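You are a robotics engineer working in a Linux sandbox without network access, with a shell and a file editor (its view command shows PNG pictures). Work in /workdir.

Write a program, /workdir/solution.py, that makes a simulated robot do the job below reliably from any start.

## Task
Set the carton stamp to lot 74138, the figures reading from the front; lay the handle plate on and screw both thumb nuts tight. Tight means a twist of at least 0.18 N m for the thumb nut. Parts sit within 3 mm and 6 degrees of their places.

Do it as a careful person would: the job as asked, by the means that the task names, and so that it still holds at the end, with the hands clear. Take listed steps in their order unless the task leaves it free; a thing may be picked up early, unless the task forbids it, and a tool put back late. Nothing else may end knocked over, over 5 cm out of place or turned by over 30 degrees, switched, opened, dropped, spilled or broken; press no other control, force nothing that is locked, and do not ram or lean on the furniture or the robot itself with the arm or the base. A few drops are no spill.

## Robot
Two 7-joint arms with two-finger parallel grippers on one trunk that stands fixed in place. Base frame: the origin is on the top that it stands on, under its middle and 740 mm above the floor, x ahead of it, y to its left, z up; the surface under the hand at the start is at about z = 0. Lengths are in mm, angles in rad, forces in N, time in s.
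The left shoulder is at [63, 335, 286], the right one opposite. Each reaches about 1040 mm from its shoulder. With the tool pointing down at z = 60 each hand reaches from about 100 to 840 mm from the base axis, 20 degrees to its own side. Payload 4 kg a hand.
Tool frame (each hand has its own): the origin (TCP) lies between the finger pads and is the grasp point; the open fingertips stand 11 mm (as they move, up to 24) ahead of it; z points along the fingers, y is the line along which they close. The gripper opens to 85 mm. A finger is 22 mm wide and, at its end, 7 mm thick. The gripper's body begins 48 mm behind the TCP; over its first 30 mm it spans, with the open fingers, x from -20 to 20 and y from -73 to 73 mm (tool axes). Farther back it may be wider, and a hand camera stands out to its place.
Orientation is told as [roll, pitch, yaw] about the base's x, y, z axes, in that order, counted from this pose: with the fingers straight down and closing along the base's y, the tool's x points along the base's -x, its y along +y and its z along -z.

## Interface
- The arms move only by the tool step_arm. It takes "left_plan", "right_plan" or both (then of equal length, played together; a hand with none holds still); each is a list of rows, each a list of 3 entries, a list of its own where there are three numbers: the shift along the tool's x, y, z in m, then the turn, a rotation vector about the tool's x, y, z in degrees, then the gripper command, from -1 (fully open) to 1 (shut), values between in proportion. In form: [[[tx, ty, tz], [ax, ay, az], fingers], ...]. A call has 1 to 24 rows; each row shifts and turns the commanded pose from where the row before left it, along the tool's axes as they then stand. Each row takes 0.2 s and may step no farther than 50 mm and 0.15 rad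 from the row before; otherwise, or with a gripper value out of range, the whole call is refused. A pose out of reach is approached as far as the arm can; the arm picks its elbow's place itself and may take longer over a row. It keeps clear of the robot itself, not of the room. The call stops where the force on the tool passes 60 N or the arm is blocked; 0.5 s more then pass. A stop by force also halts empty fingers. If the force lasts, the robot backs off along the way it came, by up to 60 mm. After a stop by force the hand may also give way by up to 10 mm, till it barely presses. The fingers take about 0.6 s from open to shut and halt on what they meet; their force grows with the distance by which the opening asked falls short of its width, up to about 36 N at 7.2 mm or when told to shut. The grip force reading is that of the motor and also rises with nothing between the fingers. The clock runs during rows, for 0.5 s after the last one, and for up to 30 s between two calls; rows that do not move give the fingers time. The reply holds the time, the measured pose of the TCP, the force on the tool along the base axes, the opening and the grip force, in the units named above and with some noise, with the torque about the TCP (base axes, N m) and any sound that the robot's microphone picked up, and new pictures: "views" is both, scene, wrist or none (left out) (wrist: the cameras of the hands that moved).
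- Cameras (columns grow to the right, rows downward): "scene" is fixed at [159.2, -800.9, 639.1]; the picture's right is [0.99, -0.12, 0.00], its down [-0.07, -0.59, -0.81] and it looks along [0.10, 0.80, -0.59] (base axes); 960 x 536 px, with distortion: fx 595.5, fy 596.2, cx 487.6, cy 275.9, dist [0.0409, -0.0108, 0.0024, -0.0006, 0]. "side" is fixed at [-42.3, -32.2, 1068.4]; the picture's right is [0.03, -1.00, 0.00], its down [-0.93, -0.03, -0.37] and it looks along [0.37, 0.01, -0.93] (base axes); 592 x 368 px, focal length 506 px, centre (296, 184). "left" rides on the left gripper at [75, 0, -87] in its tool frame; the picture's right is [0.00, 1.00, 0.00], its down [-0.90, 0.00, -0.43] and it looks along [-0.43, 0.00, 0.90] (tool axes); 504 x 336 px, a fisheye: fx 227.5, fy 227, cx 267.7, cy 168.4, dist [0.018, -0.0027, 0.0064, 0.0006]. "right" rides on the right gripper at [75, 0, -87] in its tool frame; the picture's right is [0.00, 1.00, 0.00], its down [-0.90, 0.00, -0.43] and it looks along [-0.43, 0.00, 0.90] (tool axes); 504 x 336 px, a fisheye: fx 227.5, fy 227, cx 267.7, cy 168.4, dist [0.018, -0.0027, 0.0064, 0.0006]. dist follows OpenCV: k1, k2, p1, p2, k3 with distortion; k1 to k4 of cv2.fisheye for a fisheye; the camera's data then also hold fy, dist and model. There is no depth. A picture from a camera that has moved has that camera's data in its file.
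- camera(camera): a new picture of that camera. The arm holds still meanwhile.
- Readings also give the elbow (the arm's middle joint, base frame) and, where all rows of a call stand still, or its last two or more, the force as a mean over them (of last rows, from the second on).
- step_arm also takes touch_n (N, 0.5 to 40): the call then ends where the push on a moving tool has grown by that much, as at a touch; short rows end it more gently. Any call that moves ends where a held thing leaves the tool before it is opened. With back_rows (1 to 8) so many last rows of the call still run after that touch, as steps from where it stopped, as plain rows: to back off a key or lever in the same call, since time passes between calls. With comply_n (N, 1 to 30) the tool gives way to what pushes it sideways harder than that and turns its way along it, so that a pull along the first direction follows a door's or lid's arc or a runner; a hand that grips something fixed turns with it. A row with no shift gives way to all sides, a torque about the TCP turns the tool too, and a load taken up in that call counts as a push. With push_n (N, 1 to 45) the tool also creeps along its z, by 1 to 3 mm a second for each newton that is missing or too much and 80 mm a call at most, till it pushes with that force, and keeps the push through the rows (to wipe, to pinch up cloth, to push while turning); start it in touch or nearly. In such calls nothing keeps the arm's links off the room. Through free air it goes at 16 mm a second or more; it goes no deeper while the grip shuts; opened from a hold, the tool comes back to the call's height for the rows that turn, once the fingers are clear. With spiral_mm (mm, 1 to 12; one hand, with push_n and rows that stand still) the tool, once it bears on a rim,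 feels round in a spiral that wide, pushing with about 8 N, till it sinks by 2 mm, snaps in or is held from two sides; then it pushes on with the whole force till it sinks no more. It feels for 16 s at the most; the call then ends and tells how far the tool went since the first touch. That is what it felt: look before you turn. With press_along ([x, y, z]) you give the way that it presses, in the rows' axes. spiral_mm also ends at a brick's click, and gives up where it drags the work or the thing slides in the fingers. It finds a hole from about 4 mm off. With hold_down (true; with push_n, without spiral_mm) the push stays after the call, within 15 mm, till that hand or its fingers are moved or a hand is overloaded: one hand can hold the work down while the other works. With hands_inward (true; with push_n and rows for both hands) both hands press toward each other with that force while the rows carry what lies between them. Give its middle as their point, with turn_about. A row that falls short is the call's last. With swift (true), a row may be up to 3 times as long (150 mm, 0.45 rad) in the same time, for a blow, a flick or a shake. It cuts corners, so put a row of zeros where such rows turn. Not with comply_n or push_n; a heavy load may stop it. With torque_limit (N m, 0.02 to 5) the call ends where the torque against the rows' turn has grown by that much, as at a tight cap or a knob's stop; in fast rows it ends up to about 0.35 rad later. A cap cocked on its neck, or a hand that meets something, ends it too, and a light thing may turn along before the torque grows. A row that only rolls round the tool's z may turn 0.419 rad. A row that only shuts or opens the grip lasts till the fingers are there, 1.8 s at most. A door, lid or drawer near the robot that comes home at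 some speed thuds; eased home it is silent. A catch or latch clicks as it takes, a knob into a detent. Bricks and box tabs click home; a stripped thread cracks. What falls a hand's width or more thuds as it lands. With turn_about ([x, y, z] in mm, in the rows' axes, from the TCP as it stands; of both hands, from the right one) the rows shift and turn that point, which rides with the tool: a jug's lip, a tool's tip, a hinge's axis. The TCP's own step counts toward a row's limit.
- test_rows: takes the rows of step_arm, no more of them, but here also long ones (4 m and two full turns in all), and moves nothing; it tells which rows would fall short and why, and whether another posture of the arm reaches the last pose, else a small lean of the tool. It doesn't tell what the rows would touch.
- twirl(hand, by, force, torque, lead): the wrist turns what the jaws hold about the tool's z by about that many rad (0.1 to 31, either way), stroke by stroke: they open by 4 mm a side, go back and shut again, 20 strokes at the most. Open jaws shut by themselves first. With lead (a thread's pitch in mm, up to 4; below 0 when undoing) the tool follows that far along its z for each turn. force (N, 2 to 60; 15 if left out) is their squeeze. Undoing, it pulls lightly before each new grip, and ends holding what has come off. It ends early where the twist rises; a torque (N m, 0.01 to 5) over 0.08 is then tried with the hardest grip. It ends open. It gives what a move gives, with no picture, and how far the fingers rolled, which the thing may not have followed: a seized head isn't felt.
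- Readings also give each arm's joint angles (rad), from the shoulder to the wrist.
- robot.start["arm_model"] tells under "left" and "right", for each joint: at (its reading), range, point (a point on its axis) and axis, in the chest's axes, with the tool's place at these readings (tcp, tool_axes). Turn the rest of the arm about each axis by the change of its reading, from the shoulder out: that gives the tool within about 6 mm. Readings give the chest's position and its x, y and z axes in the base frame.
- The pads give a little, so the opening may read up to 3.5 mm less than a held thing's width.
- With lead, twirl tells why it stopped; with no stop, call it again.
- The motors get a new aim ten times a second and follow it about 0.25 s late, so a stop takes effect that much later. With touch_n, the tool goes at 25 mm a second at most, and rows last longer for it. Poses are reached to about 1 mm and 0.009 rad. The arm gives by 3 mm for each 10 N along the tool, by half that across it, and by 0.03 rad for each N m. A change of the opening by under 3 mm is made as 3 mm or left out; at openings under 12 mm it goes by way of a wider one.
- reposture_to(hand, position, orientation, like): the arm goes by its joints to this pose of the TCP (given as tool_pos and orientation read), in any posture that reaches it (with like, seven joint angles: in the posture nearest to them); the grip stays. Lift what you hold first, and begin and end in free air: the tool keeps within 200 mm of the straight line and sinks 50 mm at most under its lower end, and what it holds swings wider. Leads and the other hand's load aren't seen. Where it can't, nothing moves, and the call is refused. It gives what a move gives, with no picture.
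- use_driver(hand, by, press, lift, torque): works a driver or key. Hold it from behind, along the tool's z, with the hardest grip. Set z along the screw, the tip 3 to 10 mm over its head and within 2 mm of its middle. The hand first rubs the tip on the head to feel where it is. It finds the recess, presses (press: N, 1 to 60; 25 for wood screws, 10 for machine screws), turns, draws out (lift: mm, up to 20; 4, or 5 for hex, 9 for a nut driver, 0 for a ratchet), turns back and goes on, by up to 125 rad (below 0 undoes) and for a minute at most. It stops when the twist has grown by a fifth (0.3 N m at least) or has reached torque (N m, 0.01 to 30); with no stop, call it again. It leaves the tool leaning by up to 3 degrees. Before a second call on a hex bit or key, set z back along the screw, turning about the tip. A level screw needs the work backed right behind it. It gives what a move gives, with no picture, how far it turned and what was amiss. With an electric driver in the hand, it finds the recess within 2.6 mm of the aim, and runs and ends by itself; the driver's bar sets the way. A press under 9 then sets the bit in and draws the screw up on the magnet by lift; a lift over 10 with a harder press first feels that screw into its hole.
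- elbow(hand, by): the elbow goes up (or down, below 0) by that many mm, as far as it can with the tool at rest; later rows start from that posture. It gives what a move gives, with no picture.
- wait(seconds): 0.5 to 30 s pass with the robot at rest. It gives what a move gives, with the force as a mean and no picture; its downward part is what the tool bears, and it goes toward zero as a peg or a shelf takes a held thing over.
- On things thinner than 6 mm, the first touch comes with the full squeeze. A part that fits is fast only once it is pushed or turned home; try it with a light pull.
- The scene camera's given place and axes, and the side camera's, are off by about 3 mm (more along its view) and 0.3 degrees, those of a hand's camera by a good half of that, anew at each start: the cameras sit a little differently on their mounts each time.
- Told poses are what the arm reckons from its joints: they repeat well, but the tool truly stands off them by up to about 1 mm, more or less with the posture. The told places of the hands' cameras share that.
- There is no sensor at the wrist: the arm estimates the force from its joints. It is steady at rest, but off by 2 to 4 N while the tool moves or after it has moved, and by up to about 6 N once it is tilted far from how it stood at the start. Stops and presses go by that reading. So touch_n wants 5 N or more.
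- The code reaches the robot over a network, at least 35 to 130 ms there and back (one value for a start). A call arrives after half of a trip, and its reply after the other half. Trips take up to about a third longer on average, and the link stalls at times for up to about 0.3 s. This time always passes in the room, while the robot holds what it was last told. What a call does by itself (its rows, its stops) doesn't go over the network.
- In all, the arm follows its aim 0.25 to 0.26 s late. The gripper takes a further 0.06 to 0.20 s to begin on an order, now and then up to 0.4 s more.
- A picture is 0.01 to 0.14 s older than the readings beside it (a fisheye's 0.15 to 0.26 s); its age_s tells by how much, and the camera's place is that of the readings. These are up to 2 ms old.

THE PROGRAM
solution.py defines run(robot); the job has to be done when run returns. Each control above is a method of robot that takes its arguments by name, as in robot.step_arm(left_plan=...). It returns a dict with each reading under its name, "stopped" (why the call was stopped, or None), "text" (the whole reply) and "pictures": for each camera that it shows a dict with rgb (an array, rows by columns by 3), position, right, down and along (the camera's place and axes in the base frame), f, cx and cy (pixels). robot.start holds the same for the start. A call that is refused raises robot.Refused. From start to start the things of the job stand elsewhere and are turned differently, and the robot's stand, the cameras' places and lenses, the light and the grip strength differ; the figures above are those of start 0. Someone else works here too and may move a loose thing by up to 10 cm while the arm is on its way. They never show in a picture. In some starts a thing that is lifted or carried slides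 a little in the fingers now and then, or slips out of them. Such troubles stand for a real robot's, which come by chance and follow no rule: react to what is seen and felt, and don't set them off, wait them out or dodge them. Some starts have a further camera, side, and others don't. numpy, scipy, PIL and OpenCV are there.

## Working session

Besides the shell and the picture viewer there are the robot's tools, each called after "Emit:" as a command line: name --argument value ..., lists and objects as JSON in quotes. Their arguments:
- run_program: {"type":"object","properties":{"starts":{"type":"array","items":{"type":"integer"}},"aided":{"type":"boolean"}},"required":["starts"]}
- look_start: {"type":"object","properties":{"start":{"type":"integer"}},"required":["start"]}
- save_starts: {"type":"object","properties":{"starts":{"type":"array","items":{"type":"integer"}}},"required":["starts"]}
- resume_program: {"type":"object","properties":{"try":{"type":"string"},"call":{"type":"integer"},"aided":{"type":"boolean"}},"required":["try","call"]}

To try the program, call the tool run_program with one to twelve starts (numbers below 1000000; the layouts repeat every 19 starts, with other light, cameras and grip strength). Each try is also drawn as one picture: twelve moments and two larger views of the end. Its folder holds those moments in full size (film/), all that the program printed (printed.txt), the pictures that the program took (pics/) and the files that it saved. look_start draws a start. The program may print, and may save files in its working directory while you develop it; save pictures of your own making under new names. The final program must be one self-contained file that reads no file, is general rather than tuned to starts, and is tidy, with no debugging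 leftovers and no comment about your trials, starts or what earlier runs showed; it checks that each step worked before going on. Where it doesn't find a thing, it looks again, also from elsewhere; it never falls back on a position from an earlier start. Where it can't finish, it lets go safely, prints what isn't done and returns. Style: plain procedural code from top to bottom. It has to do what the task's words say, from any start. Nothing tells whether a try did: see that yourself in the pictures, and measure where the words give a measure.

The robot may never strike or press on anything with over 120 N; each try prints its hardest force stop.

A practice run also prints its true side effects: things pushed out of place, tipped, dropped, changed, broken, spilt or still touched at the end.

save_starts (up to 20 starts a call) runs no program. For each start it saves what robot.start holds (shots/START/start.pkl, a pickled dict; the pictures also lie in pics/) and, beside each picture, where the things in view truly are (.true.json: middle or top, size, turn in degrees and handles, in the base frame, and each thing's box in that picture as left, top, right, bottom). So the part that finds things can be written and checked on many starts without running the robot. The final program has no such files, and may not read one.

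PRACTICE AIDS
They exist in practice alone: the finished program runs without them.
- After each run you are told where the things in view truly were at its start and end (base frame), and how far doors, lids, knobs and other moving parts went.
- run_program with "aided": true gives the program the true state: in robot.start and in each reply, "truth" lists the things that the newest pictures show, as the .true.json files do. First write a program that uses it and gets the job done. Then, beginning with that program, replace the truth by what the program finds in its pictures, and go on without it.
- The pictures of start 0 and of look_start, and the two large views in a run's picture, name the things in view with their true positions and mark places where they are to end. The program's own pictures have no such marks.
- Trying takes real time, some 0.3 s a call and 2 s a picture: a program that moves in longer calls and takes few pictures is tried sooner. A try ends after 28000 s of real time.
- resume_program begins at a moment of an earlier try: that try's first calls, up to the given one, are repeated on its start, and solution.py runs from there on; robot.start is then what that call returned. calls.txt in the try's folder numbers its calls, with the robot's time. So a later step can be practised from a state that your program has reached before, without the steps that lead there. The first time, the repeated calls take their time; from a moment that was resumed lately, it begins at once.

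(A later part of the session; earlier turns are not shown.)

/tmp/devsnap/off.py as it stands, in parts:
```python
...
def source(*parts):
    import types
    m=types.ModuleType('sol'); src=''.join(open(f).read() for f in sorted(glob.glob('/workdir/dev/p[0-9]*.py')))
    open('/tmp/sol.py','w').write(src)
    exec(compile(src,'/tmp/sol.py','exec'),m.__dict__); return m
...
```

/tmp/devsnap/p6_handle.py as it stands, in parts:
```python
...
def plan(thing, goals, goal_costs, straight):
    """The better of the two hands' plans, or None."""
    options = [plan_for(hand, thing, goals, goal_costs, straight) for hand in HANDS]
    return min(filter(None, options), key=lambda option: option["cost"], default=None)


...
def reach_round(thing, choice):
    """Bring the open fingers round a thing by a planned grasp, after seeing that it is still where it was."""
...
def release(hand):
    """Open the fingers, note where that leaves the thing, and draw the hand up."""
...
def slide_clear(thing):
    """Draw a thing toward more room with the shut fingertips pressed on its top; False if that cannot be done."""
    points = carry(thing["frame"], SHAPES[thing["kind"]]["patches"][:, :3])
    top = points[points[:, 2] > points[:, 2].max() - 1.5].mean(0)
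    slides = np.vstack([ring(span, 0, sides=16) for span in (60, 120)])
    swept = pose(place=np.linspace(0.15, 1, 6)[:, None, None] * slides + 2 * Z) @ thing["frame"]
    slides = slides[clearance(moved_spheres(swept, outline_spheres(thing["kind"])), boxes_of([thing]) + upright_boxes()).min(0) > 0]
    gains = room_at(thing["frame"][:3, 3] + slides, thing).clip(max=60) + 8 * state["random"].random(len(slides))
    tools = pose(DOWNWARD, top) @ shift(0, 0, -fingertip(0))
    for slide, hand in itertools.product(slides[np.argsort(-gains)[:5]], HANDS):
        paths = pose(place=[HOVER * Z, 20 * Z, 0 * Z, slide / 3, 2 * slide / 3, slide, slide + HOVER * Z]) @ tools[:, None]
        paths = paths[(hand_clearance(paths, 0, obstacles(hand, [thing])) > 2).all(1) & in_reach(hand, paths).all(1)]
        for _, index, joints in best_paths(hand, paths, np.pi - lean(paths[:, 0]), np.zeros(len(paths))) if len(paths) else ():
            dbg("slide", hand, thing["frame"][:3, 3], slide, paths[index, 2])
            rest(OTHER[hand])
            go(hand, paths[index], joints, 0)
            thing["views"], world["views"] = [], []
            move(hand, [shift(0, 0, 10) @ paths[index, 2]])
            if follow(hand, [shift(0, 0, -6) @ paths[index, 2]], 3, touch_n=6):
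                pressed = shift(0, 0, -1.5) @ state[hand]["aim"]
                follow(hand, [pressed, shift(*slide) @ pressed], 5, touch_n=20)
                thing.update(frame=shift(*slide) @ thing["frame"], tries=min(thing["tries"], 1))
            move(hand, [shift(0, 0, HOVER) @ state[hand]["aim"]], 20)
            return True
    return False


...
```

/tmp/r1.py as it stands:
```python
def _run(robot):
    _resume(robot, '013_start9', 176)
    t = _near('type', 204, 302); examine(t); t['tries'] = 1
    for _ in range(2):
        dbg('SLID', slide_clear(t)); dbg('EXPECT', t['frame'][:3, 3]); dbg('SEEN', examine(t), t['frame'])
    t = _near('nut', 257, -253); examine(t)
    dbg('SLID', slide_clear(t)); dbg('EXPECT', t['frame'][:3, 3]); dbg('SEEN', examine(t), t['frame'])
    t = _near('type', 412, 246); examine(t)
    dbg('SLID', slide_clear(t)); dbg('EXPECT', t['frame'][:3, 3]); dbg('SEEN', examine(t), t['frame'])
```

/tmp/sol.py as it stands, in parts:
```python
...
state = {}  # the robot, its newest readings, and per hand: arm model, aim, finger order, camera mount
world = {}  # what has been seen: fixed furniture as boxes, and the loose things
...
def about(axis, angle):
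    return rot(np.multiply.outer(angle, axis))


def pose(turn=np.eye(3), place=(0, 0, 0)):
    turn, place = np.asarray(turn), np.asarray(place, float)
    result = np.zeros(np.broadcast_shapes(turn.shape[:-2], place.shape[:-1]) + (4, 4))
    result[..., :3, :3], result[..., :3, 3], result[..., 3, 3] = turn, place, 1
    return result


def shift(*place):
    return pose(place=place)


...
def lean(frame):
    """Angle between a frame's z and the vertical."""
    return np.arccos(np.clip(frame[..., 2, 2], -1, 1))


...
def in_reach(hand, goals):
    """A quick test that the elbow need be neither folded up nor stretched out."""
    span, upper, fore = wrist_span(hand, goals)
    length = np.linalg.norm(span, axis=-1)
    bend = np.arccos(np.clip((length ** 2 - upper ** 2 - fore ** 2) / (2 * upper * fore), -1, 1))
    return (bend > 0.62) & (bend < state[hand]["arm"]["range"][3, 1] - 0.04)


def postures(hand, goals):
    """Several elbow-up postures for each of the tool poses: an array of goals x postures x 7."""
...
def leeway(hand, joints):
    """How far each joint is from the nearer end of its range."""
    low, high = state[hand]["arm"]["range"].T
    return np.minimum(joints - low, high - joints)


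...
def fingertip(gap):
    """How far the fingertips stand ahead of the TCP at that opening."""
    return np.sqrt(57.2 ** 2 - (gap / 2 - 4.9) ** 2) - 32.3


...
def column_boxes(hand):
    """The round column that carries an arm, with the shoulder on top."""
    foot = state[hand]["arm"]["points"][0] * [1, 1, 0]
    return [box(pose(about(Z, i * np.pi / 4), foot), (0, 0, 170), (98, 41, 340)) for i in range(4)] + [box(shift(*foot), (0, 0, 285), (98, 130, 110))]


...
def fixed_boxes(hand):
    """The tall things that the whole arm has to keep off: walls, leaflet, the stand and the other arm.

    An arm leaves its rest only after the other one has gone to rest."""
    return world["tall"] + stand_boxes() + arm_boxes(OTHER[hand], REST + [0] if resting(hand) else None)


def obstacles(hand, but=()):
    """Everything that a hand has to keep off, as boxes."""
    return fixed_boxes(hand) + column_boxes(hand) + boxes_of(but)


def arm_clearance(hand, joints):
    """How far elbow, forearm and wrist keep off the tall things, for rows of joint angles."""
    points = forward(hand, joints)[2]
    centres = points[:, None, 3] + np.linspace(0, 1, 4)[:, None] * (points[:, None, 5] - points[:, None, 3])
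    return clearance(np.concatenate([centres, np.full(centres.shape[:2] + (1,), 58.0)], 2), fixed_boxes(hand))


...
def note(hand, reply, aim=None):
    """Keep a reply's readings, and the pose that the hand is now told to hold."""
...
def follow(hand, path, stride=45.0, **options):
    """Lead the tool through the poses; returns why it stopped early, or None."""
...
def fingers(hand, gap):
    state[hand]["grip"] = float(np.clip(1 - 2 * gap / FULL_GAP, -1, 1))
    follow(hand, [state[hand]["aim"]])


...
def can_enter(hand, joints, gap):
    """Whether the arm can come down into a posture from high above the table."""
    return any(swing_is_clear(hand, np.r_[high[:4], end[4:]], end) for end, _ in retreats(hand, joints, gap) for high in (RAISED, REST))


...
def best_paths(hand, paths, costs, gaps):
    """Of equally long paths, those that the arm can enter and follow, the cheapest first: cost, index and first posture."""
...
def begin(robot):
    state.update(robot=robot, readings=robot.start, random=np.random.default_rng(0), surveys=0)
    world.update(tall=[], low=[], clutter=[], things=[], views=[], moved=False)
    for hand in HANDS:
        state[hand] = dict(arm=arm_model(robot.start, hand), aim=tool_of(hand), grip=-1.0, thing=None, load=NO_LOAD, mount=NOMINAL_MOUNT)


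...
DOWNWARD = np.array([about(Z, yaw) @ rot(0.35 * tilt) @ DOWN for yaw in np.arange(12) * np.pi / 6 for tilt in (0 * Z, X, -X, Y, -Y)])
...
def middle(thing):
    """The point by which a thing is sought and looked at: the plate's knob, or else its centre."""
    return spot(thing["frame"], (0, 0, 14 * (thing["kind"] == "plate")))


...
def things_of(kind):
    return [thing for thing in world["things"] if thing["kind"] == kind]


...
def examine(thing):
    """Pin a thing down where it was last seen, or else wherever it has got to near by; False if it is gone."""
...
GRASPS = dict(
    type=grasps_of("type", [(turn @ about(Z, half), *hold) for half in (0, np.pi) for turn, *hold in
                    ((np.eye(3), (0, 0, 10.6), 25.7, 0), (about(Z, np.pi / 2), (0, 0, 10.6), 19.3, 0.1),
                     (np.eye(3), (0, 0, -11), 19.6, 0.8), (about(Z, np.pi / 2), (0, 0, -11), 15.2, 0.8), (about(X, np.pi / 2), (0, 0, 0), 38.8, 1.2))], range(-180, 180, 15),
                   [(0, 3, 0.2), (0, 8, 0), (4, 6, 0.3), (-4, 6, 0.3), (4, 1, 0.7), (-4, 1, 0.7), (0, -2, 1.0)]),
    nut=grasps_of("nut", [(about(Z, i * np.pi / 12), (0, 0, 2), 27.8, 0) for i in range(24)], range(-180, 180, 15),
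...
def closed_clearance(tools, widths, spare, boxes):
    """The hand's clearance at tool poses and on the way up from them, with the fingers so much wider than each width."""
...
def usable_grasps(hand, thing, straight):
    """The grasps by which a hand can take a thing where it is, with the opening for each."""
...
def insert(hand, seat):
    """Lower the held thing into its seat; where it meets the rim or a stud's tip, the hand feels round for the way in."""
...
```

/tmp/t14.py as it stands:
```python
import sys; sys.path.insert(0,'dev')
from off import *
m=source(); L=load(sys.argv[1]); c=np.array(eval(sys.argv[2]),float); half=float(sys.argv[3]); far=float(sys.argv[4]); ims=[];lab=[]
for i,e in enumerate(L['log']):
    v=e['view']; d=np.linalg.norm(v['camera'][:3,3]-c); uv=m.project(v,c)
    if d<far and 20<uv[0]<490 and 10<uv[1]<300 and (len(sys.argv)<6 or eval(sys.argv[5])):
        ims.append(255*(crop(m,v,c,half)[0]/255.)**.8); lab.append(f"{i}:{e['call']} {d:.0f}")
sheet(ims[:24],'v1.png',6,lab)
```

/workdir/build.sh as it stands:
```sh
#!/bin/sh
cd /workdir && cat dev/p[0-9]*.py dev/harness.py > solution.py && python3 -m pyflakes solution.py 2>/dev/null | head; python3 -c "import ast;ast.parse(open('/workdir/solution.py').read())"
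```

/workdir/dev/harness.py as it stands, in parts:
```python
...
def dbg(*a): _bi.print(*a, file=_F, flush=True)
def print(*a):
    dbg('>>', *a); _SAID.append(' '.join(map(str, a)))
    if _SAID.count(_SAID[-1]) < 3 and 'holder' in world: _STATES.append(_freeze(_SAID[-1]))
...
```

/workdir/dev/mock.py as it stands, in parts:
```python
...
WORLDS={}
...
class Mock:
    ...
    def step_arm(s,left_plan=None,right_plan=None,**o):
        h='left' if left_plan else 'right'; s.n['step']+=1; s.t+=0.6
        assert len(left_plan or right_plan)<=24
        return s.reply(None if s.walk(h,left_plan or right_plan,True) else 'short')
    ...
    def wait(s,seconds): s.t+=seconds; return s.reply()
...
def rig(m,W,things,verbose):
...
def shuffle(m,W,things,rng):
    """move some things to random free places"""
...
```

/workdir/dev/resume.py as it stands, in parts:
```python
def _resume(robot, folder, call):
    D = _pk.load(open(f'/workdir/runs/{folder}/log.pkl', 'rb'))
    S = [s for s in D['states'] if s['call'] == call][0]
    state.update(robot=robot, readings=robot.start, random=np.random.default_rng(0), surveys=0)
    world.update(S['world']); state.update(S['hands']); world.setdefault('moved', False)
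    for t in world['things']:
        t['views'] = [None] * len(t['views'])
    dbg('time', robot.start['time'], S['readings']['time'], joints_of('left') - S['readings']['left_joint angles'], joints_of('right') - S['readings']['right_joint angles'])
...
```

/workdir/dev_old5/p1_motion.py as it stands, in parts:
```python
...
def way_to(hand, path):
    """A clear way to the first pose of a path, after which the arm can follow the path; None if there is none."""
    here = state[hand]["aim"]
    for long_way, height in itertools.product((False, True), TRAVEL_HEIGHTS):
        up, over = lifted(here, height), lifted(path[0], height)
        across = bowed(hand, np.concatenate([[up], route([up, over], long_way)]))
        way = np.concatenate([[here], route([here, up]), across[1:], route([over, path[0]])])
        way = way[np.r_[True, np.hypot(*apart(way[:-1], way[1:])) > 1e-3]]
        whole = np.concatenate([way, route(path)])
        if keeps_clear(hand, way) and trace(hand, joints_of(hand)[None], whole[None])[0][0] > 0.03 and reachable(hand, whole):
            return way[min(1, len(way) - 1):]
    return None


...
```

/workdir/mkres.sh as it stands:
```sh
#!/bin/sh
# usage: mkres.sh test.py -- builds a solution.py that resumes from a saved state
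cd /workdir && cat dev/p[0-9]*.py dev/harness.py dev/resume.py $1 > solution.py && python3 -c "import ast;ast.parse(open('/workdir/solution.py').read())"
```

```bash
cd /workdir; grep -v "agree\|^figure" runs/014_start9/debug.txt | grep -A9 "^slide\|^SEEN" | grep -v "wait\|reposture" | cut -c1-330 | awk '/^slide/{n=0} {n++} n<12' | head -70; cat /tmp/batch2.txt
```

```text
slide left [203.49 302.11  13.44] [-22.96 -55.43   0.  ] [[ -0.81   0.5   -0.3  211.91]
 [  0.47   0.87   0.17 285.11]
 [  0.34   0.    -0.94  51.04]
 [  0.     0.     0.     1.  ]]
   [9] t=293.0 step_arm r  p=[185.3, 256.9, 172.8] o=[-0.349, 0.004, -1.065] gap=85.0 g=0.0 F=[0.7, 1.0, 0.0]
   [12] t=299.6 step_arm l  p=[443.2, 328.9, 858.2] o=[1.264, -0.406, -1.445] gap=0.0 g=34.1 F=[-1.4, 2.2, 2.9]
--
SEEN True [[  1.     0.    -0.06 202.09]
 [ -0.06   0.16  -0.99 308.7 ]
 [  0.01   0.99   0.16  12.7 ]
 [  0.     0.     0.     1.  ]]
slide left [202.09 308.7   12.7 ] [ 0. 60.  0.] [[  0.     0.94  -0.34 211.12]
 [  1.    -0.     0.   295.77]
 [  0.    -0.34  -0.94  50.69]
 [  0.     0.     0.     1.  ]]
   [60] t=371.2 step_arm r  p=[195.1, 239.6, 168.3] o=[-0.001, -0.349, -3.138] gap=85.0 g=0.1 F=[0.3, 0.8, 0.0]
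   [63] t=378.4 step_arm l  p=[443.1, 328.9, 858.3] o=[1.267, -0.409, -1.444] gap=0.0 g=33.6 F=[-2.3, 0.2, 6.5]
--
SEEN True [[  1.     0.    -0.06 202.5 ]
 [ -0.06  -0.    -1.   308.  ]
 [ -0.     1.    -0.    12.86]
 [  0.     0.     0.     1.  ]]
slide left [ 256.63 -253.58   15.52] [-60.   0.   0.] [[   0.5     0.87    0.    255.89]
 [   0.87   -0.5     0.   -253.1 ]
 [   0.      0.     -1.     47.59]
 [   0.      0.      0.      1.  ]]
   [124] t=473.2 step_arm l  p=[188.0, -259.8, 83.7] o=[-0.002, -0.347, -1.567] gap=0.0 g=30.3 F=[2.1, -0.4, 2.2]
   [126] t=474.8 step_arm l  p=[255.8, -253.4, 97.6] o=[0.002, -0.002, -2.096] gap=0.0 g=29.3 F=[0.2, -1.5, 0.0]
   [127] t=475.7 step_arm l  p=[256.2, -253.1, 57.3] o=[-0.002, 0.003, -2.094] gap=0.0 g=30.0 F=[0.5, -1.0, 0.6]
   [128] t=477.5 step_arm l {'touch_n': 6} p=[256.1, -253.2, 47.2] o=[-0.002, 0.003, -2.094] gap=0.0 g=32.4 F=[-0.4, -0.4, 4.1] stopped in row 6 (left hand): the force on the tool changed by as much as was asked; the commanded pose now lies on the row's line, as far along as the tool got
   [129] t=480.6 step_arm l {'touch_n': 20} p=[196.6, -254.3, 45.7] o=[0.0, 0.002, -2.096] gap=0.0 g=29.7 F=[1.6, 1.3, -0.4]
   [130] t=481.8 step_arm l  p=[196.5, -254.0, 96.4] o=[0.0, 0.002, -2.094] gap=0.0 g=30.1 F=[-0.1, -0.2, -0.5]
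--
slide left [411.62 245.99  12.85] [42.43 42.43  0.  ] [[  0.87   0.5    0.   423.34]
 [  0.5   -0.87   0.   245.69]
 [  0.     0.    -1.    50.22]
 [  0.     0.     0.     1.  ]]
   [172] t=539.9 step_arm l  p=[381.6, 314.4, 74.0] o=[0.0, 0.0, 3.142] gap=0.0 g=33.8 F=[1.2, 0.0, 3.3]
   [174] t=541.5 step_arm l  p=[423.6, 244.8, 100.4] o=[0.002, 0.0, -2.615] gap=0.0 g=33.7 F=[-1.0, 0.1, 0.1]
   [175] t=542.4 step_arm l  p=[423.7, 244.8, 59.6] o=[0.002, 0.0, -2.616] gap=0.0 g=33.6 F=[0.2, -0.8, 1.0]
   [176] t=544.1 step_arm l {'touch_n': 6} p=[424.2, 245.1, 50.1] o=[0.002, 0.0, -2.616] gap=0.0 g=34.2 F=[-0.1, -1.1, 2.0] stopped in row 6 (left hand): the force on the tool changed by as much as was asked; the commanded pose now lies on the row's line, as far along as the tool got
   [177] t=547.3 step_arm l {'touch_n': 20} p=[465.5, 287.2, 50.1] o=[0.003, -0.002, -2.616] gap=0.0 g=31.8 F=[-2.2, -4.4, 7.8]
   [178] t=548.4 step_arm l  p=[465.5, 287.9, 98.4] o=[0.003, 0.002, -2.616] gap=0.0 g=33.6 F=[0.4, 1.7, 0.3]
--
```

```bash
cd /workdir; grep -n "touch_n" -A1 runs/014_start9/debug.txt | cut -c1-260 | head -8; python /tmp/t14.py runs/014_start9 "(204,302,12)" 60 260 "e['call']<120"; grep -c . runs/014_start9/debug.txt;  sed -n '/^SLID/,/^SEEN/p' runs/014_start9/debug.txt | grep -v "^   \[" | head -50 | cut -c1-100
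```

```text
21:   [18] t=308.2 step_arm l {'touch_n': 6} p=[212.2, 285.3, 52.3] o=[-0.002, 0.351, -0.526] gap=0.0 g=33.7 F=[0.4, -1.7, 3.1] stopped in row 5 (left hand): the force on the tool changed by as much as was asked; the commanded pose now lies on the row's line, 
22:   [19] t=311.5 step_arm l {'touch_n': 20} p=[188.5, 229.5, 49.9] o=[-0.002, 0.351, -0.527] gap=0.0 g=33.4 F=[2.1, -0.5, 0.9]
23-   [20] t=312.7 step_arm l  p=[188.9, 229.5, 100.6] o=[-0.004, 0.347, -0.525] gap=0.0 g=33.8 F=[-0.2, -2.3, 0.7]
--
81:   [69] t=387.3 step_arm l {'touch_n': 6} p=[211.0, 295.7, 51.2] o=[-0.349, -0.001, -1.566] gap=0.0 g=33.8 F=[1.0, -1.7, -0.5] stopped in row 6 (left hand): the force on the tool changed by as much as was asked; the commanded pose now lies on the row's line
82:   [70] t=390.5 step_arm l {'touch_n': 20} p=[210.8, 356.1, 49.7] o=[-0.347, -0.001, -1.566] gap=0.0 g=33.7 F=[0.0, -4.6, -0.9]
83-   [71] t=391.6 step_arm l  p=[210.9, 355.7, 100.5] o=[-0.346, 0.0, -1.567] gap=0.0 g=33.6 F=[1.6, -1.7, -0.1]
--
218
SLID True
EXPECT [180.53 246.68  13.44]
    agree type [205.45 251.76  19.4 ] 0.0 [ 0.11 -0.73]
    agree type [205.45 251.76  19.4 ] 0.0 [ 0.09 -0.7 ]
    agree type [205.99 270.2   19.41] 0.0 [ 0.04 -0.26]
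    agree type [205.99 270.2   19.41] 0.0 [ 0.09 -0.74]
    agree type [205.99 270.2   19.41] 0.0 [ 0.11 -0.28]
    agree type [175.89 223.88  19.4 ] 0.0 [ 0.01 -0.6 ]
    agree type [175.89 223.88  19.4 ] 0.0 [ 0.12 -0.72]
    agree type [206.87 251.92  19.41] 0.0 [ 0.21 -0.57]
    agree type [206.87 251.92  19.41] 0.0 [ 0.01 -0.66]
    agree type [206.87 251.92  19.41] 0.0 [ 0.09 -0.72]
    agree type [214.64 257.74  27.4 ] 0.0 [ 0.15 -0.62]
    agree type [214.64 257.74  27.4 ] 0.0 [ 0.09 -0.3 ]
  near [200.95 308.24  11.61] 1.0795231645975598
    agree type [202.09 308.7   12.7 ] 81.1 [0.48 0.18]
    agree type [202.09 308.7   12.7 ] 81.1 [0.68 0.6 ]
figure 7 [0.81 0.59 0.21]
SEEN True [[  1.     0.    -0.06 202.09]
SLID True
EXPECT [202.09 368.7   12.7 ]
    agree type [194.27 348.59  19.4 ] 0.0 [ 0.09 -0.67]
    agree type [194.27 348.59  19.4 ] 0.0 [ 0.12 -0.75]
    agree type [202.66 341.99  19.4 ] 0.0 [ 0.13 -0.39]
    agree type [202.66 341.99  19.4 ] 0.0 [ 0.1  -0.61]
    agree type [202.66 341.99  19.4 ] 0.0 [ 0.07 -0.7 ]
    agree type [199.97 339.64  19.4 ] 0.0 [ 0.14 -0.38]
    agree type [199.97 339.64  19.4 ] 0.0 [ 0.07 -0.58]
    agree type [214.73 345.16  27.38] 0.0 [ 0.09 -0.59]
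    agree type [214.73 345.16  27.38] 0.0 [ 0.23 -0.64]
    agree type [214.73 345.16  27.38] 0.0 [ 0.09 -0.7 ]
    agree type [196.72 338.76  19.41] 0.0 [ 0.1  -0.62]
    agree type [196.72 338.76  19.41] 0.0 [ 0.1  -0.28]
  near [203.11 308.03  12.84] 1.0792869565746164
    agree type [202.5  308.    12.86] 90.0 [0.43 0.68]
    agree type [202.5  308.    12.86] 90.0 [0.54 0.57]
figure 0 [0. 0. 0.]
SEEN True [[  1.     0.    -0.06 202.5 ]
SLID True
EXPECT [ 196.63 -253.58   15.52]
    agree nut [ 225.   -252.66   21.9 ] 90.0 [ 0.08 -0.34]
    agree nut [ 225.   -252.66   21.9 ] 90.0 [ 0.17 -0.29]
    agree nut [ 233.48 -255.31    7.51] 180.0 [0.13 0.54]
    agree nut [ 233.48 -255.31    7.51] 180.0 [0.13 0.86]
    agree nut [ 233.48 -255.31    7.51] 180.0 [0.11 0.05]
    agree nut [ 225.95 -251.65   21.9 ] 90.0 [0.1  0.08]
    agree nut [ 225.95 -251.65   21.9 ] 90.0 [ 0.14 -0.07]
    agree nut [ 229.95 -259.46   15.49] 0.0 [0.15 0.64]
    agree nut [ 229.95 -259.46   15.49] 0.0 [0.12 0.68]
    agree nut [ 229.95 -259.46   15.49] 0.0 [ 0.12 -0.27]
```

```bash
cd /workdir; python - <<'E'
def sub(path, old, new):
    s=open(path).read(); assert s.count(old)==1,(path,old,s.count(old)); open(path,'w').write(s.replace(old,new))
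p='dev/p6_handle.py'
sub(p,'''    tools = pose(DOWNWARD, top) @ shift(0, 0, -fingertip(0))
''','''    touching = np.sign(-DOWNWARD[:, 2].round(1)) * [11, 7, fingertip(0)]  # the part of the fingertips that comes down first
    tools = pose(DOWNWARD, top) @ pose(place=-touching)
''')
sub(p,'best_paths(hand, paths, np.pi - lean(paths[:, 0]), np.zeros(len(paths)))','best_paths(hand, paths, 3 * (np.pi - lean(paths[:, 0])), np.zeros(len(paths)))')
sub(p,'''                pressed = shift(0, 0, -1.5) @ state[hand]["aim"]
                follow(hand, [pressed, shift(*slide) @ pressed], 5, touch_n=20)
''','''                here = state[hand]["aim"]
                follow(hand, [here, here, shift(*slide) @ here], 4, push_n=10, press_along=(-here[2, :3]).tolist())
''')
E
./mkres.sh /tmp/r1.py; cat /tmp/batch2.txt
```

```text
(no output)
```

Emit:
resume_program --try "013_start9" --call 176 --aided true

```text
start 9: the program ran to its end; ended at 453 s after 119 calls; force stops 0; side effects: none; picture: runs/015_start9/film.png
truly, at the start (base frame, mm): figure seven type middle [204.0, 302.0, 13.0], turned 1.0 degrees; figure four type middle [412.0, 246.0, 13.0], turned -86.0 degrees; figure one type middle [244.0, 309.0, 31.0], turned -88.0 degrees; figure three type middle [248.0, 209.0, 31.0], turned -88.0 degrees; figure eight type middle [249.0, 160.0, 31.0], turned -88.0 degrees; handle plate middle [332.0, -353.0, 50.0], turned 86.0 degrees; thumb nut middle [257.0, -253.0, 16.0], turned -92.0 degrees; thumb nut middle [365.0, -208.0, 16.0], turned 3.0 degrees; type holder middle [298.0, -20.0, 41.0], turned -90.0 degrees; stamp leaflet middle [550.0, -96.0, 133.0], turned -81.0 degrees; setting cradle middle [298.0, -20.0, 12.0], turned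 -90.0 degrees; figure zero type middle [314.0, 312.0, 31.0], turned -88.0 degrees; figure two type middle [319.0, 162.0, 31.0], turned -88.0 degrees; figure five type middle [246.0, 259.0, 31.0], turned -88.0 degrees; type rack middle [282.0, 236.0, 11.0], turned -88.0 degrees; stamp parts board middle [307.0, -311.0, 9.0], turned -85.0 degrees
truly, at the end (base frame, mm): figure seven type middle [159.0, 192.0, 13.0], turned 1.0 degrees; figure four type middle [442.0, 261.0, 13.0], turned -87.0 degrees; figure one type middle [297.0, -19.0, 27.0], turned -90.0 degrees; figure three type middle [298.0, -40.0, 27.0], turned -90.0 degrees; figure eight type middle [298.0, -62.0, 27.0], turned -90.0 degrees; handle plate middle [332.0, -353.0, 50.0], turned 86.0 degrees; thumb nut middle [220.0, -256.0, 12.0], turned -90.0 degrees; thumb nut middle [365.0, -208.0, 16.0], turned 3.0 degrees; figure two type middle [319.0, 162.0, 31.0], turned -88.0 degrees; figure zero type middle [314.0, 312.0, 31.0], turned -88.0 degrees; type rack middle [282.0, 235.0, 11.0], turned -88.0 degrees; figure five type middle [246.0, 259.0, 31.0], turned -88.0 degrees; type holder middle [298.0, -20.0, 41.0], turned -90.0 degrees; setting cradle middle [298.0, -20.0, 12.0], turned -90.0 degrees; stamp leaflet middle [550.0, -96.0, 133.0], turned -81.0 degrees
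real 261 cpu 20 MB 218 |
```

```bash
cd /workdir; grep "^slide\|touch_n\|push_n\|^EXPECT\|^SEEN\|^>>" runs/015_start9/debug.txt | cut -c1-300; cat /tmp/batch2.txt
```

```text
slide left [204.15 301.92  13.86] [-22.96 -55.43   0.  ] [[  0.5    0.81  -0.3  206.86]
   [18] t=308.4 step_arm l {'touch_n': 6} p=[206.6, 288.6, 51.5] o=[-0.348, -0.002, -2.094] gap=0.0 g=33.9 F=[-0.2, -1.5, 0.5] stopped in row 6 (left hand): the force on the tool changed by as much as was asked; the commanded pose now lies on the row's line, as far along as the tool got
   [19] t=312.6 step_arm l {'push_n': 10, 'press_along': [0.001999998666666919, 0.3410176954503393, 0.9400547491476614]} p=[184.7, 234.2, 49.7] o=[-0.351, 0.0, -2.094] gap=0.0 g=34.2 F=[2.2, 2.9, 9.7]
EXPECT [181.19 246.48  13.86]
SEEN True [[  1.    -0.     0.03 181.42]
slide left [181.42 245.56  12.82] [-22.96 -55.43   0.  ] [[  0.5    0.81  -0.3  184.65]
   [45] t=350.8 step_arm l {'touch_n': 6} p=[184.7, 233.9, 49.8] o=[-0.352, 0.002, -2.098] gap=0.0 g=33.3 F=[0.4, -1.7, 1.5] stopped in row 6 (left hand): the force on the tool changed by as much as was asked; the commanded pose now lies on the row's line, as far along as the tool got
   [46] t=354.9 step_arm l {'push_n': 10, 'press_along': [-0.0019999986666669467, 0.34477517628176124, 0.9386831615754135]} p=[162.5, 179.6, 49.7] o=[-0.354, 0.003, -2.098] gap=0.0 g=33.7 F=[1.4, 1.8, 10.3]
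EXPECT [158.46 190.13  12.82]
SEEN True [[  1.     0.     0.02 159.06]
slide left [ 256.59 -252.69   15.52] [-60.   0.   0.] [[   1.     -0.      0.    255.84]
   [79] t=400.4 step_arm l {'touch_n': 6} p=[255.8, -251.8, 47.0] o=[-0.002, 0.002, -3.141] gap=0.0 g=31.6 F=[0.2, -0.9, 3.9] stopped in row 6 (left hand): the force on the tool changed by as much as was asked; the commanded pose now lies on the row's line, as far along as the tool got
   [80] t=404.3 step_arm l {'push_n': 10, 'press_along': [-0.001999998666666933, 0.0019999946666709335, 0.9999960000053333]} p=[195.2, -251.8, 38.3] o=[-0.002, 0.002, 3.141] gap=0.0 g=29.8 F=[4.4, -0.5, 3.2]
EXPECT [ 196.59 -252.69   15.52]
SEEN True [[   0.72    0.2    -0.66  219.44]
slide left [411.68 245.53  12.87] [55.43 22.96  0.  ] [[  0.     1.     0.   423.39]
   [103] t=431.3 step_arm l {'touch_n': 6} p=[424.1, 244.4, 50.1] o=[-0.002, -0.001, -1.571] gap=0.0 g=33.9 F=[0.2, -1.2, 2.8] stopped in row 5 (left hand): the force on the tool changed by as much as was asked; the commanded pose now lies on the row's line, as far along as the tool got
   [104] t=435.2 step_arm l {'push_n': 10, 'press_along': [0.0009999998333333417, 0.0019999976666676836, 0.9999975000017083]} p=[483.1, 264.8, 49.3] o=[0.003, -0.009, -1.572] gap=0.0 g=33.6 F=[0.2, -3.9, 8.0]
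EXPECT [467.11 268.49  12.87]
SEEN True [[  0.05   0.17   0.98 442.37]
```

```bash
cd /workdir; sed -i 's/for span in (60, 120)\])/for span in (50, 90)])/' dev/p6_handle.py; cat > /tmp/r2.py <<'E'
def _run(robot):
    _resume(robot, '013_start9', 571)
    for nut in things_of('nut'):
        examine(nut)
        choice = plan(nut, nut["frame"] @ pose(about(Z, np.arange(24) * np.pi / 12)), np.zeros(24), True)
        hand = choice['hand']; reach_round(nut, choice); fingers(hand, 0)
        r = robot.wait(seconds=2); dbg('TORQUE0', r[hand + '_ft_torque'])
        for sign, n in ((1, 4), (-1, 14)):
            for _ in range(n):
                r = robot.step_arm(**{hand + '_plan': [[[0, 0, 0], [0, 0, 0.5 * sign], 1]] * 2 + [[[0, 0, 0], [0, 0, 0], 1]] * 3})
                dbg('TORQUE', sign, r[hand + '_orientation'][2], r[hand + '_ft_torque'], [t['yaw'] for t in r.get('truth', []) if 'nut' in t['name']])
        note(hand, r); release(hand)
E
./mkres.sh /tmp/r2.py
```

```text
(no output)
```

Emit:
resume_program --try "013_start9" --call 571 --aided true

```text
start 9: the program crashed; ended at 1107 s after 45 calls; force stops 0; side effects: none; picture: runs/016_start9/film.png
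truly, at the start (base frame, mm): figure seven type middle [204.0, 302.0, 13.0], turned 1.0 degrees; figure four type middle [412.0, 246.0, 13.0], turned -86.0 degrees; figure one type middle [244.0, 309.0, 31.0], turned -88.0 degrees; figure three type middle [248.0, 209.0, 31.0], turned -88.0 degrees; figure eight type middle [249.0, 160.0, 31.0], turned -88.0 degrees; handle plate middle [332.0, -353.0, 50.0], turned 86.0 degrees; thumb nut middle [257.0, -253.0, 16.0], turned -92.0 degrees; thumb nut middle [365.0, -208.0, 16.0], turned 3.0 degrees; type holder middle [298.0, -20.0, 41.0], turned -90.0 degrees; stamp leaflet middle [550.0, -96.0, 133.0], turned -81.0 degrees; setting cradle middle [298.0, -20.0, 12.0], turned -90.0 degrees; figure zero type middle [314.0, 312.0, 31.0], turned -88.0 degrees; figure two type middle [319.0, 162.0, 31.0], turned -88.0 degrees; figure five type middle [246.0, 259.0, 31.0], turned -88.0 degrees; type rack middle [282.0, 236.0, 11.0], turned -88.0 degrees; stamp parts board middle [307.0, -311.0, 9.0], turned -85.0 degrees
truly, at the end (base frame, mm): figure seven type middle [298.0, 21.0, 27.0], turned -90.0 degrees; figure four type middle [298.0, 1.0, 27.0], turned -89.0 degrees; figure one type middle [298.0, -20.0, 27.0], turned -88.0 degrees; figure three type middle [298.0, -41.0, 27.0], turned -89.0 degrees; figure eight type middle [298.0, -62.0, 27.0], turned -90.0 degrees; handle plate middle [334.0, -361.0, 50.0], turned 83.0 degrees; thumb nut middle [307.0, 113.0, 13.0], turned -121.0 degrees; thumb nut middle [366.0, -208.0, 16.0], turned 3.0 degrees; figure two type middle [319.0, 162.0, 31.0], turned -88.0 degrees; type holder middle [298.0, -20.0, 41.0], turned -90.0 degrees; setting cradle middle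 [298.0, -20.0, 12.0], turned -90.0 degrees; type rack middle [282.0, 235.0, 11.0], turned -88.0 degrees; figure five type middle [246.0, 259.0, 31.0], turned -88.0 degrees; figure zero type middle [314.0, 312.0, 31.0], turned -88.0 degrees; stamp leaflet middle [550.0, -96.0, 133.0], turned -81.0 degrees; stamp parts board middle [307.0, -311.0, 9.0], turned -85.0 degrees
real 100 cpu 21 MB 203 | the left hand did not get where it was sent (None)
Traceback (most recent call last):
  File "solution.py", line 2068, in run
    try: _run(_W(robot))
         ~~~~^^^^^^^^^^^
  File "solution.py", line 2089, in _run
    hand = choice['hand']; reach_round(nut, choice); fingers(hand, 0)
           ~~~~~~^^^^^^^^
TypeError: 'NoneType' object is not subscriptable
```

```bash
cd /workdir; grep "^TORQUE\|^>>" runs/016_start9/debug.txt | cut -c1-300; cat /tmp/batch2.txt
```

```text
>> the left hand did not get where it was sent (None)
0:2 ran done 8 sim849 cpu36 sw22 
1:2 ran done 8 sim928 cpu45 sw16 
2:2 ran done 8 sim961 cpu56 sw23 HIT-8.3@[401. 482. 330.]
3:2 ran done 8 sim947 cpu48 sw14 the left arm cannot follow its path
5:2 ran done 8 sim940 cpu39 sw18 
4:2 ran done 8 sim1080 cpu59 sw32 no hand can take the plate where it lies | slid x14
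6:2 ran done 8 sim1049 cpu64 sw19 
7:2 ran done 8 sim898 cpu46 sw12 
9:2 ran done 8 sim821 cpu30 sw16 
8:2 ran done 8 sim844 cpu35 sw4 
10:2 ran done 8 sim936 cpu49 sw17 
11:2 ran done 8 sim1003 cpu49 sw24 
14:2 ran done 8 sim894 cpu43 sw15 
12:2 ran done 8 sim935 cpu48 sw16 
17:2 ran done 8 sim971 cpu55 sw22 
15:2 ran done 8 sim967 cpu60 sw36 
18:2 ran done 8 sim946 cpu55 sw17 
0:3 ran done 8 sim961 cpu55 sw20 
1:3 ran done 8 sim882 cpu40 sw9 
2:3 ran done 8 sim1089 cpu77 sw32 HIT-8.3@[401. 482. 330.]
3:3 ran done 8 sim974 cpu56 sw18 
5:3 ran done 8 sim979 cpu56 sw20 
4:3 ran done 8 sim1069 cpu74 sw31 
6:3 ran done 5 sim522 cpu43 sw28 no hand can take the plate where it lies x14 | a plate is missing; looking over the table aga x2 | Not done: lay the handle plate on; screw the t
7:3 ran done 8 sim965 cpu52 sw21 
8:3 ran done 8 sim869 cpu42 sw9 
9:3 ran done 8 sim876 cpu37 sw17 
10:3 ran done 8 sim921 cpu45 sw16 
11:3 ran done 8 sim938 cpu43 sw25 
14:3 ran done 8 sim902 cpu50 sw22 
12:3 ran done 8 sim960 cpu71 sw17 no hand can take the type where it lies | the left arm finds no way to another posture x3 | HIT-0.6@[171. 375.  51.] | slid x13
17:3 ran done 8 sim909 cpu51 sw13 
15:3 ran done 8 sim1078 cpu85 sw45 
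18:3 ran done 8 sim1021 cpu59 sw27 
0:4 ran done 8 sim872 cpu51 sw15 
1:4 ran done 8 sim1023 cpu67 sw19 
2:4 ran done 8 sim987 cpu64 sw24 HIT-8.3@[401. 482. 330.]
4:4 ran done 8 sim951 cpu51 sw18 
3:4 ran done 8 sim991 cpu59 sw23 the left arm finds no way to another posture
5:4 ran done 8 sim900 cpu43 sw24 
6:4 ran done 8 sim888 cpu44 sw13 
8:4 ran done 8 sim780 cpu31 sw3 
7:4 ran done 8 sim895 cpu45 sw20 
9:4 ran done 8 sim891 cpu50 sw19 no hand can take the type where it lies | HIT-0.9@[203. 290.  53.] | HIT-3.5@[203. 290.  51.] | slid x18
10:4 ran done 8 sim933 cpu47 sw32 
11:4 ran done 8 sim985 cpu59 sw25 
12:4 ran done 8 sim854 cpu53 sw4 
14:4 ran done 8 sim888 cpu44 sw16 
17:4 ran done 8 sim954 cpu54 sw21 
15:4 ran done 8 sim1131 cpu114 sw21 
18:4 ran done 8 sim911 cpu37 sw23 
```

```bash
cd /workdir; cat > /tmp/t21.py <<'E'
import sys; sys.path.insert(0,'dev')
from mock import *
s,seed=(list(map(int,sys.argv[1].split(':')))+[0])[:2]
m=source(); W=WORLDS[s]; things=copy.deepcopy(W['things'])
if seed: shuffle(m,W,things,np.random.default_rng(seed*100+s))
R=rig(m,W,things,True); m.begin(R); m.world.update(copy.deepcopy(W['world'])); m.world['things']=[dict(t,views=[1],tries=1) for t in things if t['kind']!='type']
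for h in m.HANDS: m.state['readings'][h+'_joint angles']=np.array(m.REST+[0])
t=m.things_of('plate')[0]; print(t['frame'], m.middle(t))
for h in m.HANDS:
    G=m.GRASPS[t['kind']]; tools=t['frame']@G['frames']; k=(tools[:,2,2]<-.35); print(h,'down',k.sum(),'reach',(k&m.in_reach(h,tools)).sum())
    k&=m.in_reach(h,tools)
    if not k.any(): continue
    for name,B in (('tall',m.fixed_boxes(h)+m.column_boxes(h)),('low',m.world['low']),('all',m.obstacles(h,[t]))):
        g=m.closed_clearance(tools[k],G['widths'][k],8,B); print('  ',name,(g>1).sum(),(g>-1).sum(),np.sort(g)[-5:])
    f,w,o,c=m.usable_grasps(h,t,False); print('  usable',len(f))
    for i in range(min(len(f),8)):
        T=t['frame']@f[i]; hov=m.shift(0,0,50)@T; P=m.postures(h,hov[None])[0]
        print('    ',w[i],o[i],round(c[i],1),T[:3,2],T[:3,1],'lee',m.leeway(h,P).min(1).max().round(2),'arm',m.arm_clearance(h,P).max().round(),[m.can_enter(h,q,o[i]) for q in P[:2]])
print([(b[0][:3,3],b[1]) for b in m.world['clutter']])
E
python /tmp/t21.py 6:3
```

```text
[[   0.97    0.     -0.24  226.43]
 [  -0.24   -0.     -0.97 -534.07]
 [  -0.      1.     -0.     16.  ]
 [   0.      0.      0.      1.  ]] [ 223.06 -547.66   16.  ]
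left down 48 reach 0
right down 48 reach 40
   tall 26 29 [7.94 7.94 7.94 7.94 7.94]
   low 0 0 [-17.42 -17.42 -17.42 -12.43 -12.43]
   all 0 0 [-17.42 -17.42 -17.42 -12.43 -12.43]
  usable 0
[(array([ 326.59, -646.88,   40.  ]), array([ 66.41, 104.62,  40.  ]))]
```

```bash
cd /workdir && ./build.sh && wc -l solution.py dev/*.py && ls && ls runs | tail -20
```

```text
  2071 solution.py
    42 dev/base.py
    36 dev/bench.py
    11 dev/benchshow.py
    33 dev/cam.py
    33 dev/collect.py
    26 dev/e1.py
    41 dev/e2.py
    44 dev/e3.py
    58 dev/harness.py
    30 dev/mkworlds.py
    20 dev/mkworlds2.py
   125 dev/mock.py
    14 dev/mont.py
    64 dev/off.py
   564 dev/p1_motion.py
   162 dev/p2_camera.py
   223 dev/p3_shapes.py
   332 dev/p4_things.py
   168 dev/p5_seek.py
   296 dev/p6_handle.py
   268 dev/p7_job.py
    12 dev/resume.py
     8 dev/thaw.py
  4681 total
build.sh
dev
dev_old1
dev_old2
dev_old3
dev_old4
dev_old5
ins.sh
mk.py
mkres.sh
mockall.sh
moved.py
pics
runs
shots
show2.py
show_truth.py
solution.py
start0
story.sh
t.py
t2.py
v1.png
v2.png
v3.png
v_side0.png
v_side1.png
v_side2.png
v_side3.png
v_side4.png
012_start18
012_start3
012_start4
012_start5
012_start6
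013_start0
013_start10
013_start11
013_start12
013_start14
013_start15
013_start18
013_start2
013_start6
013_start7
013_start8
013_start9
014_start9
015_start9
016_start9
```

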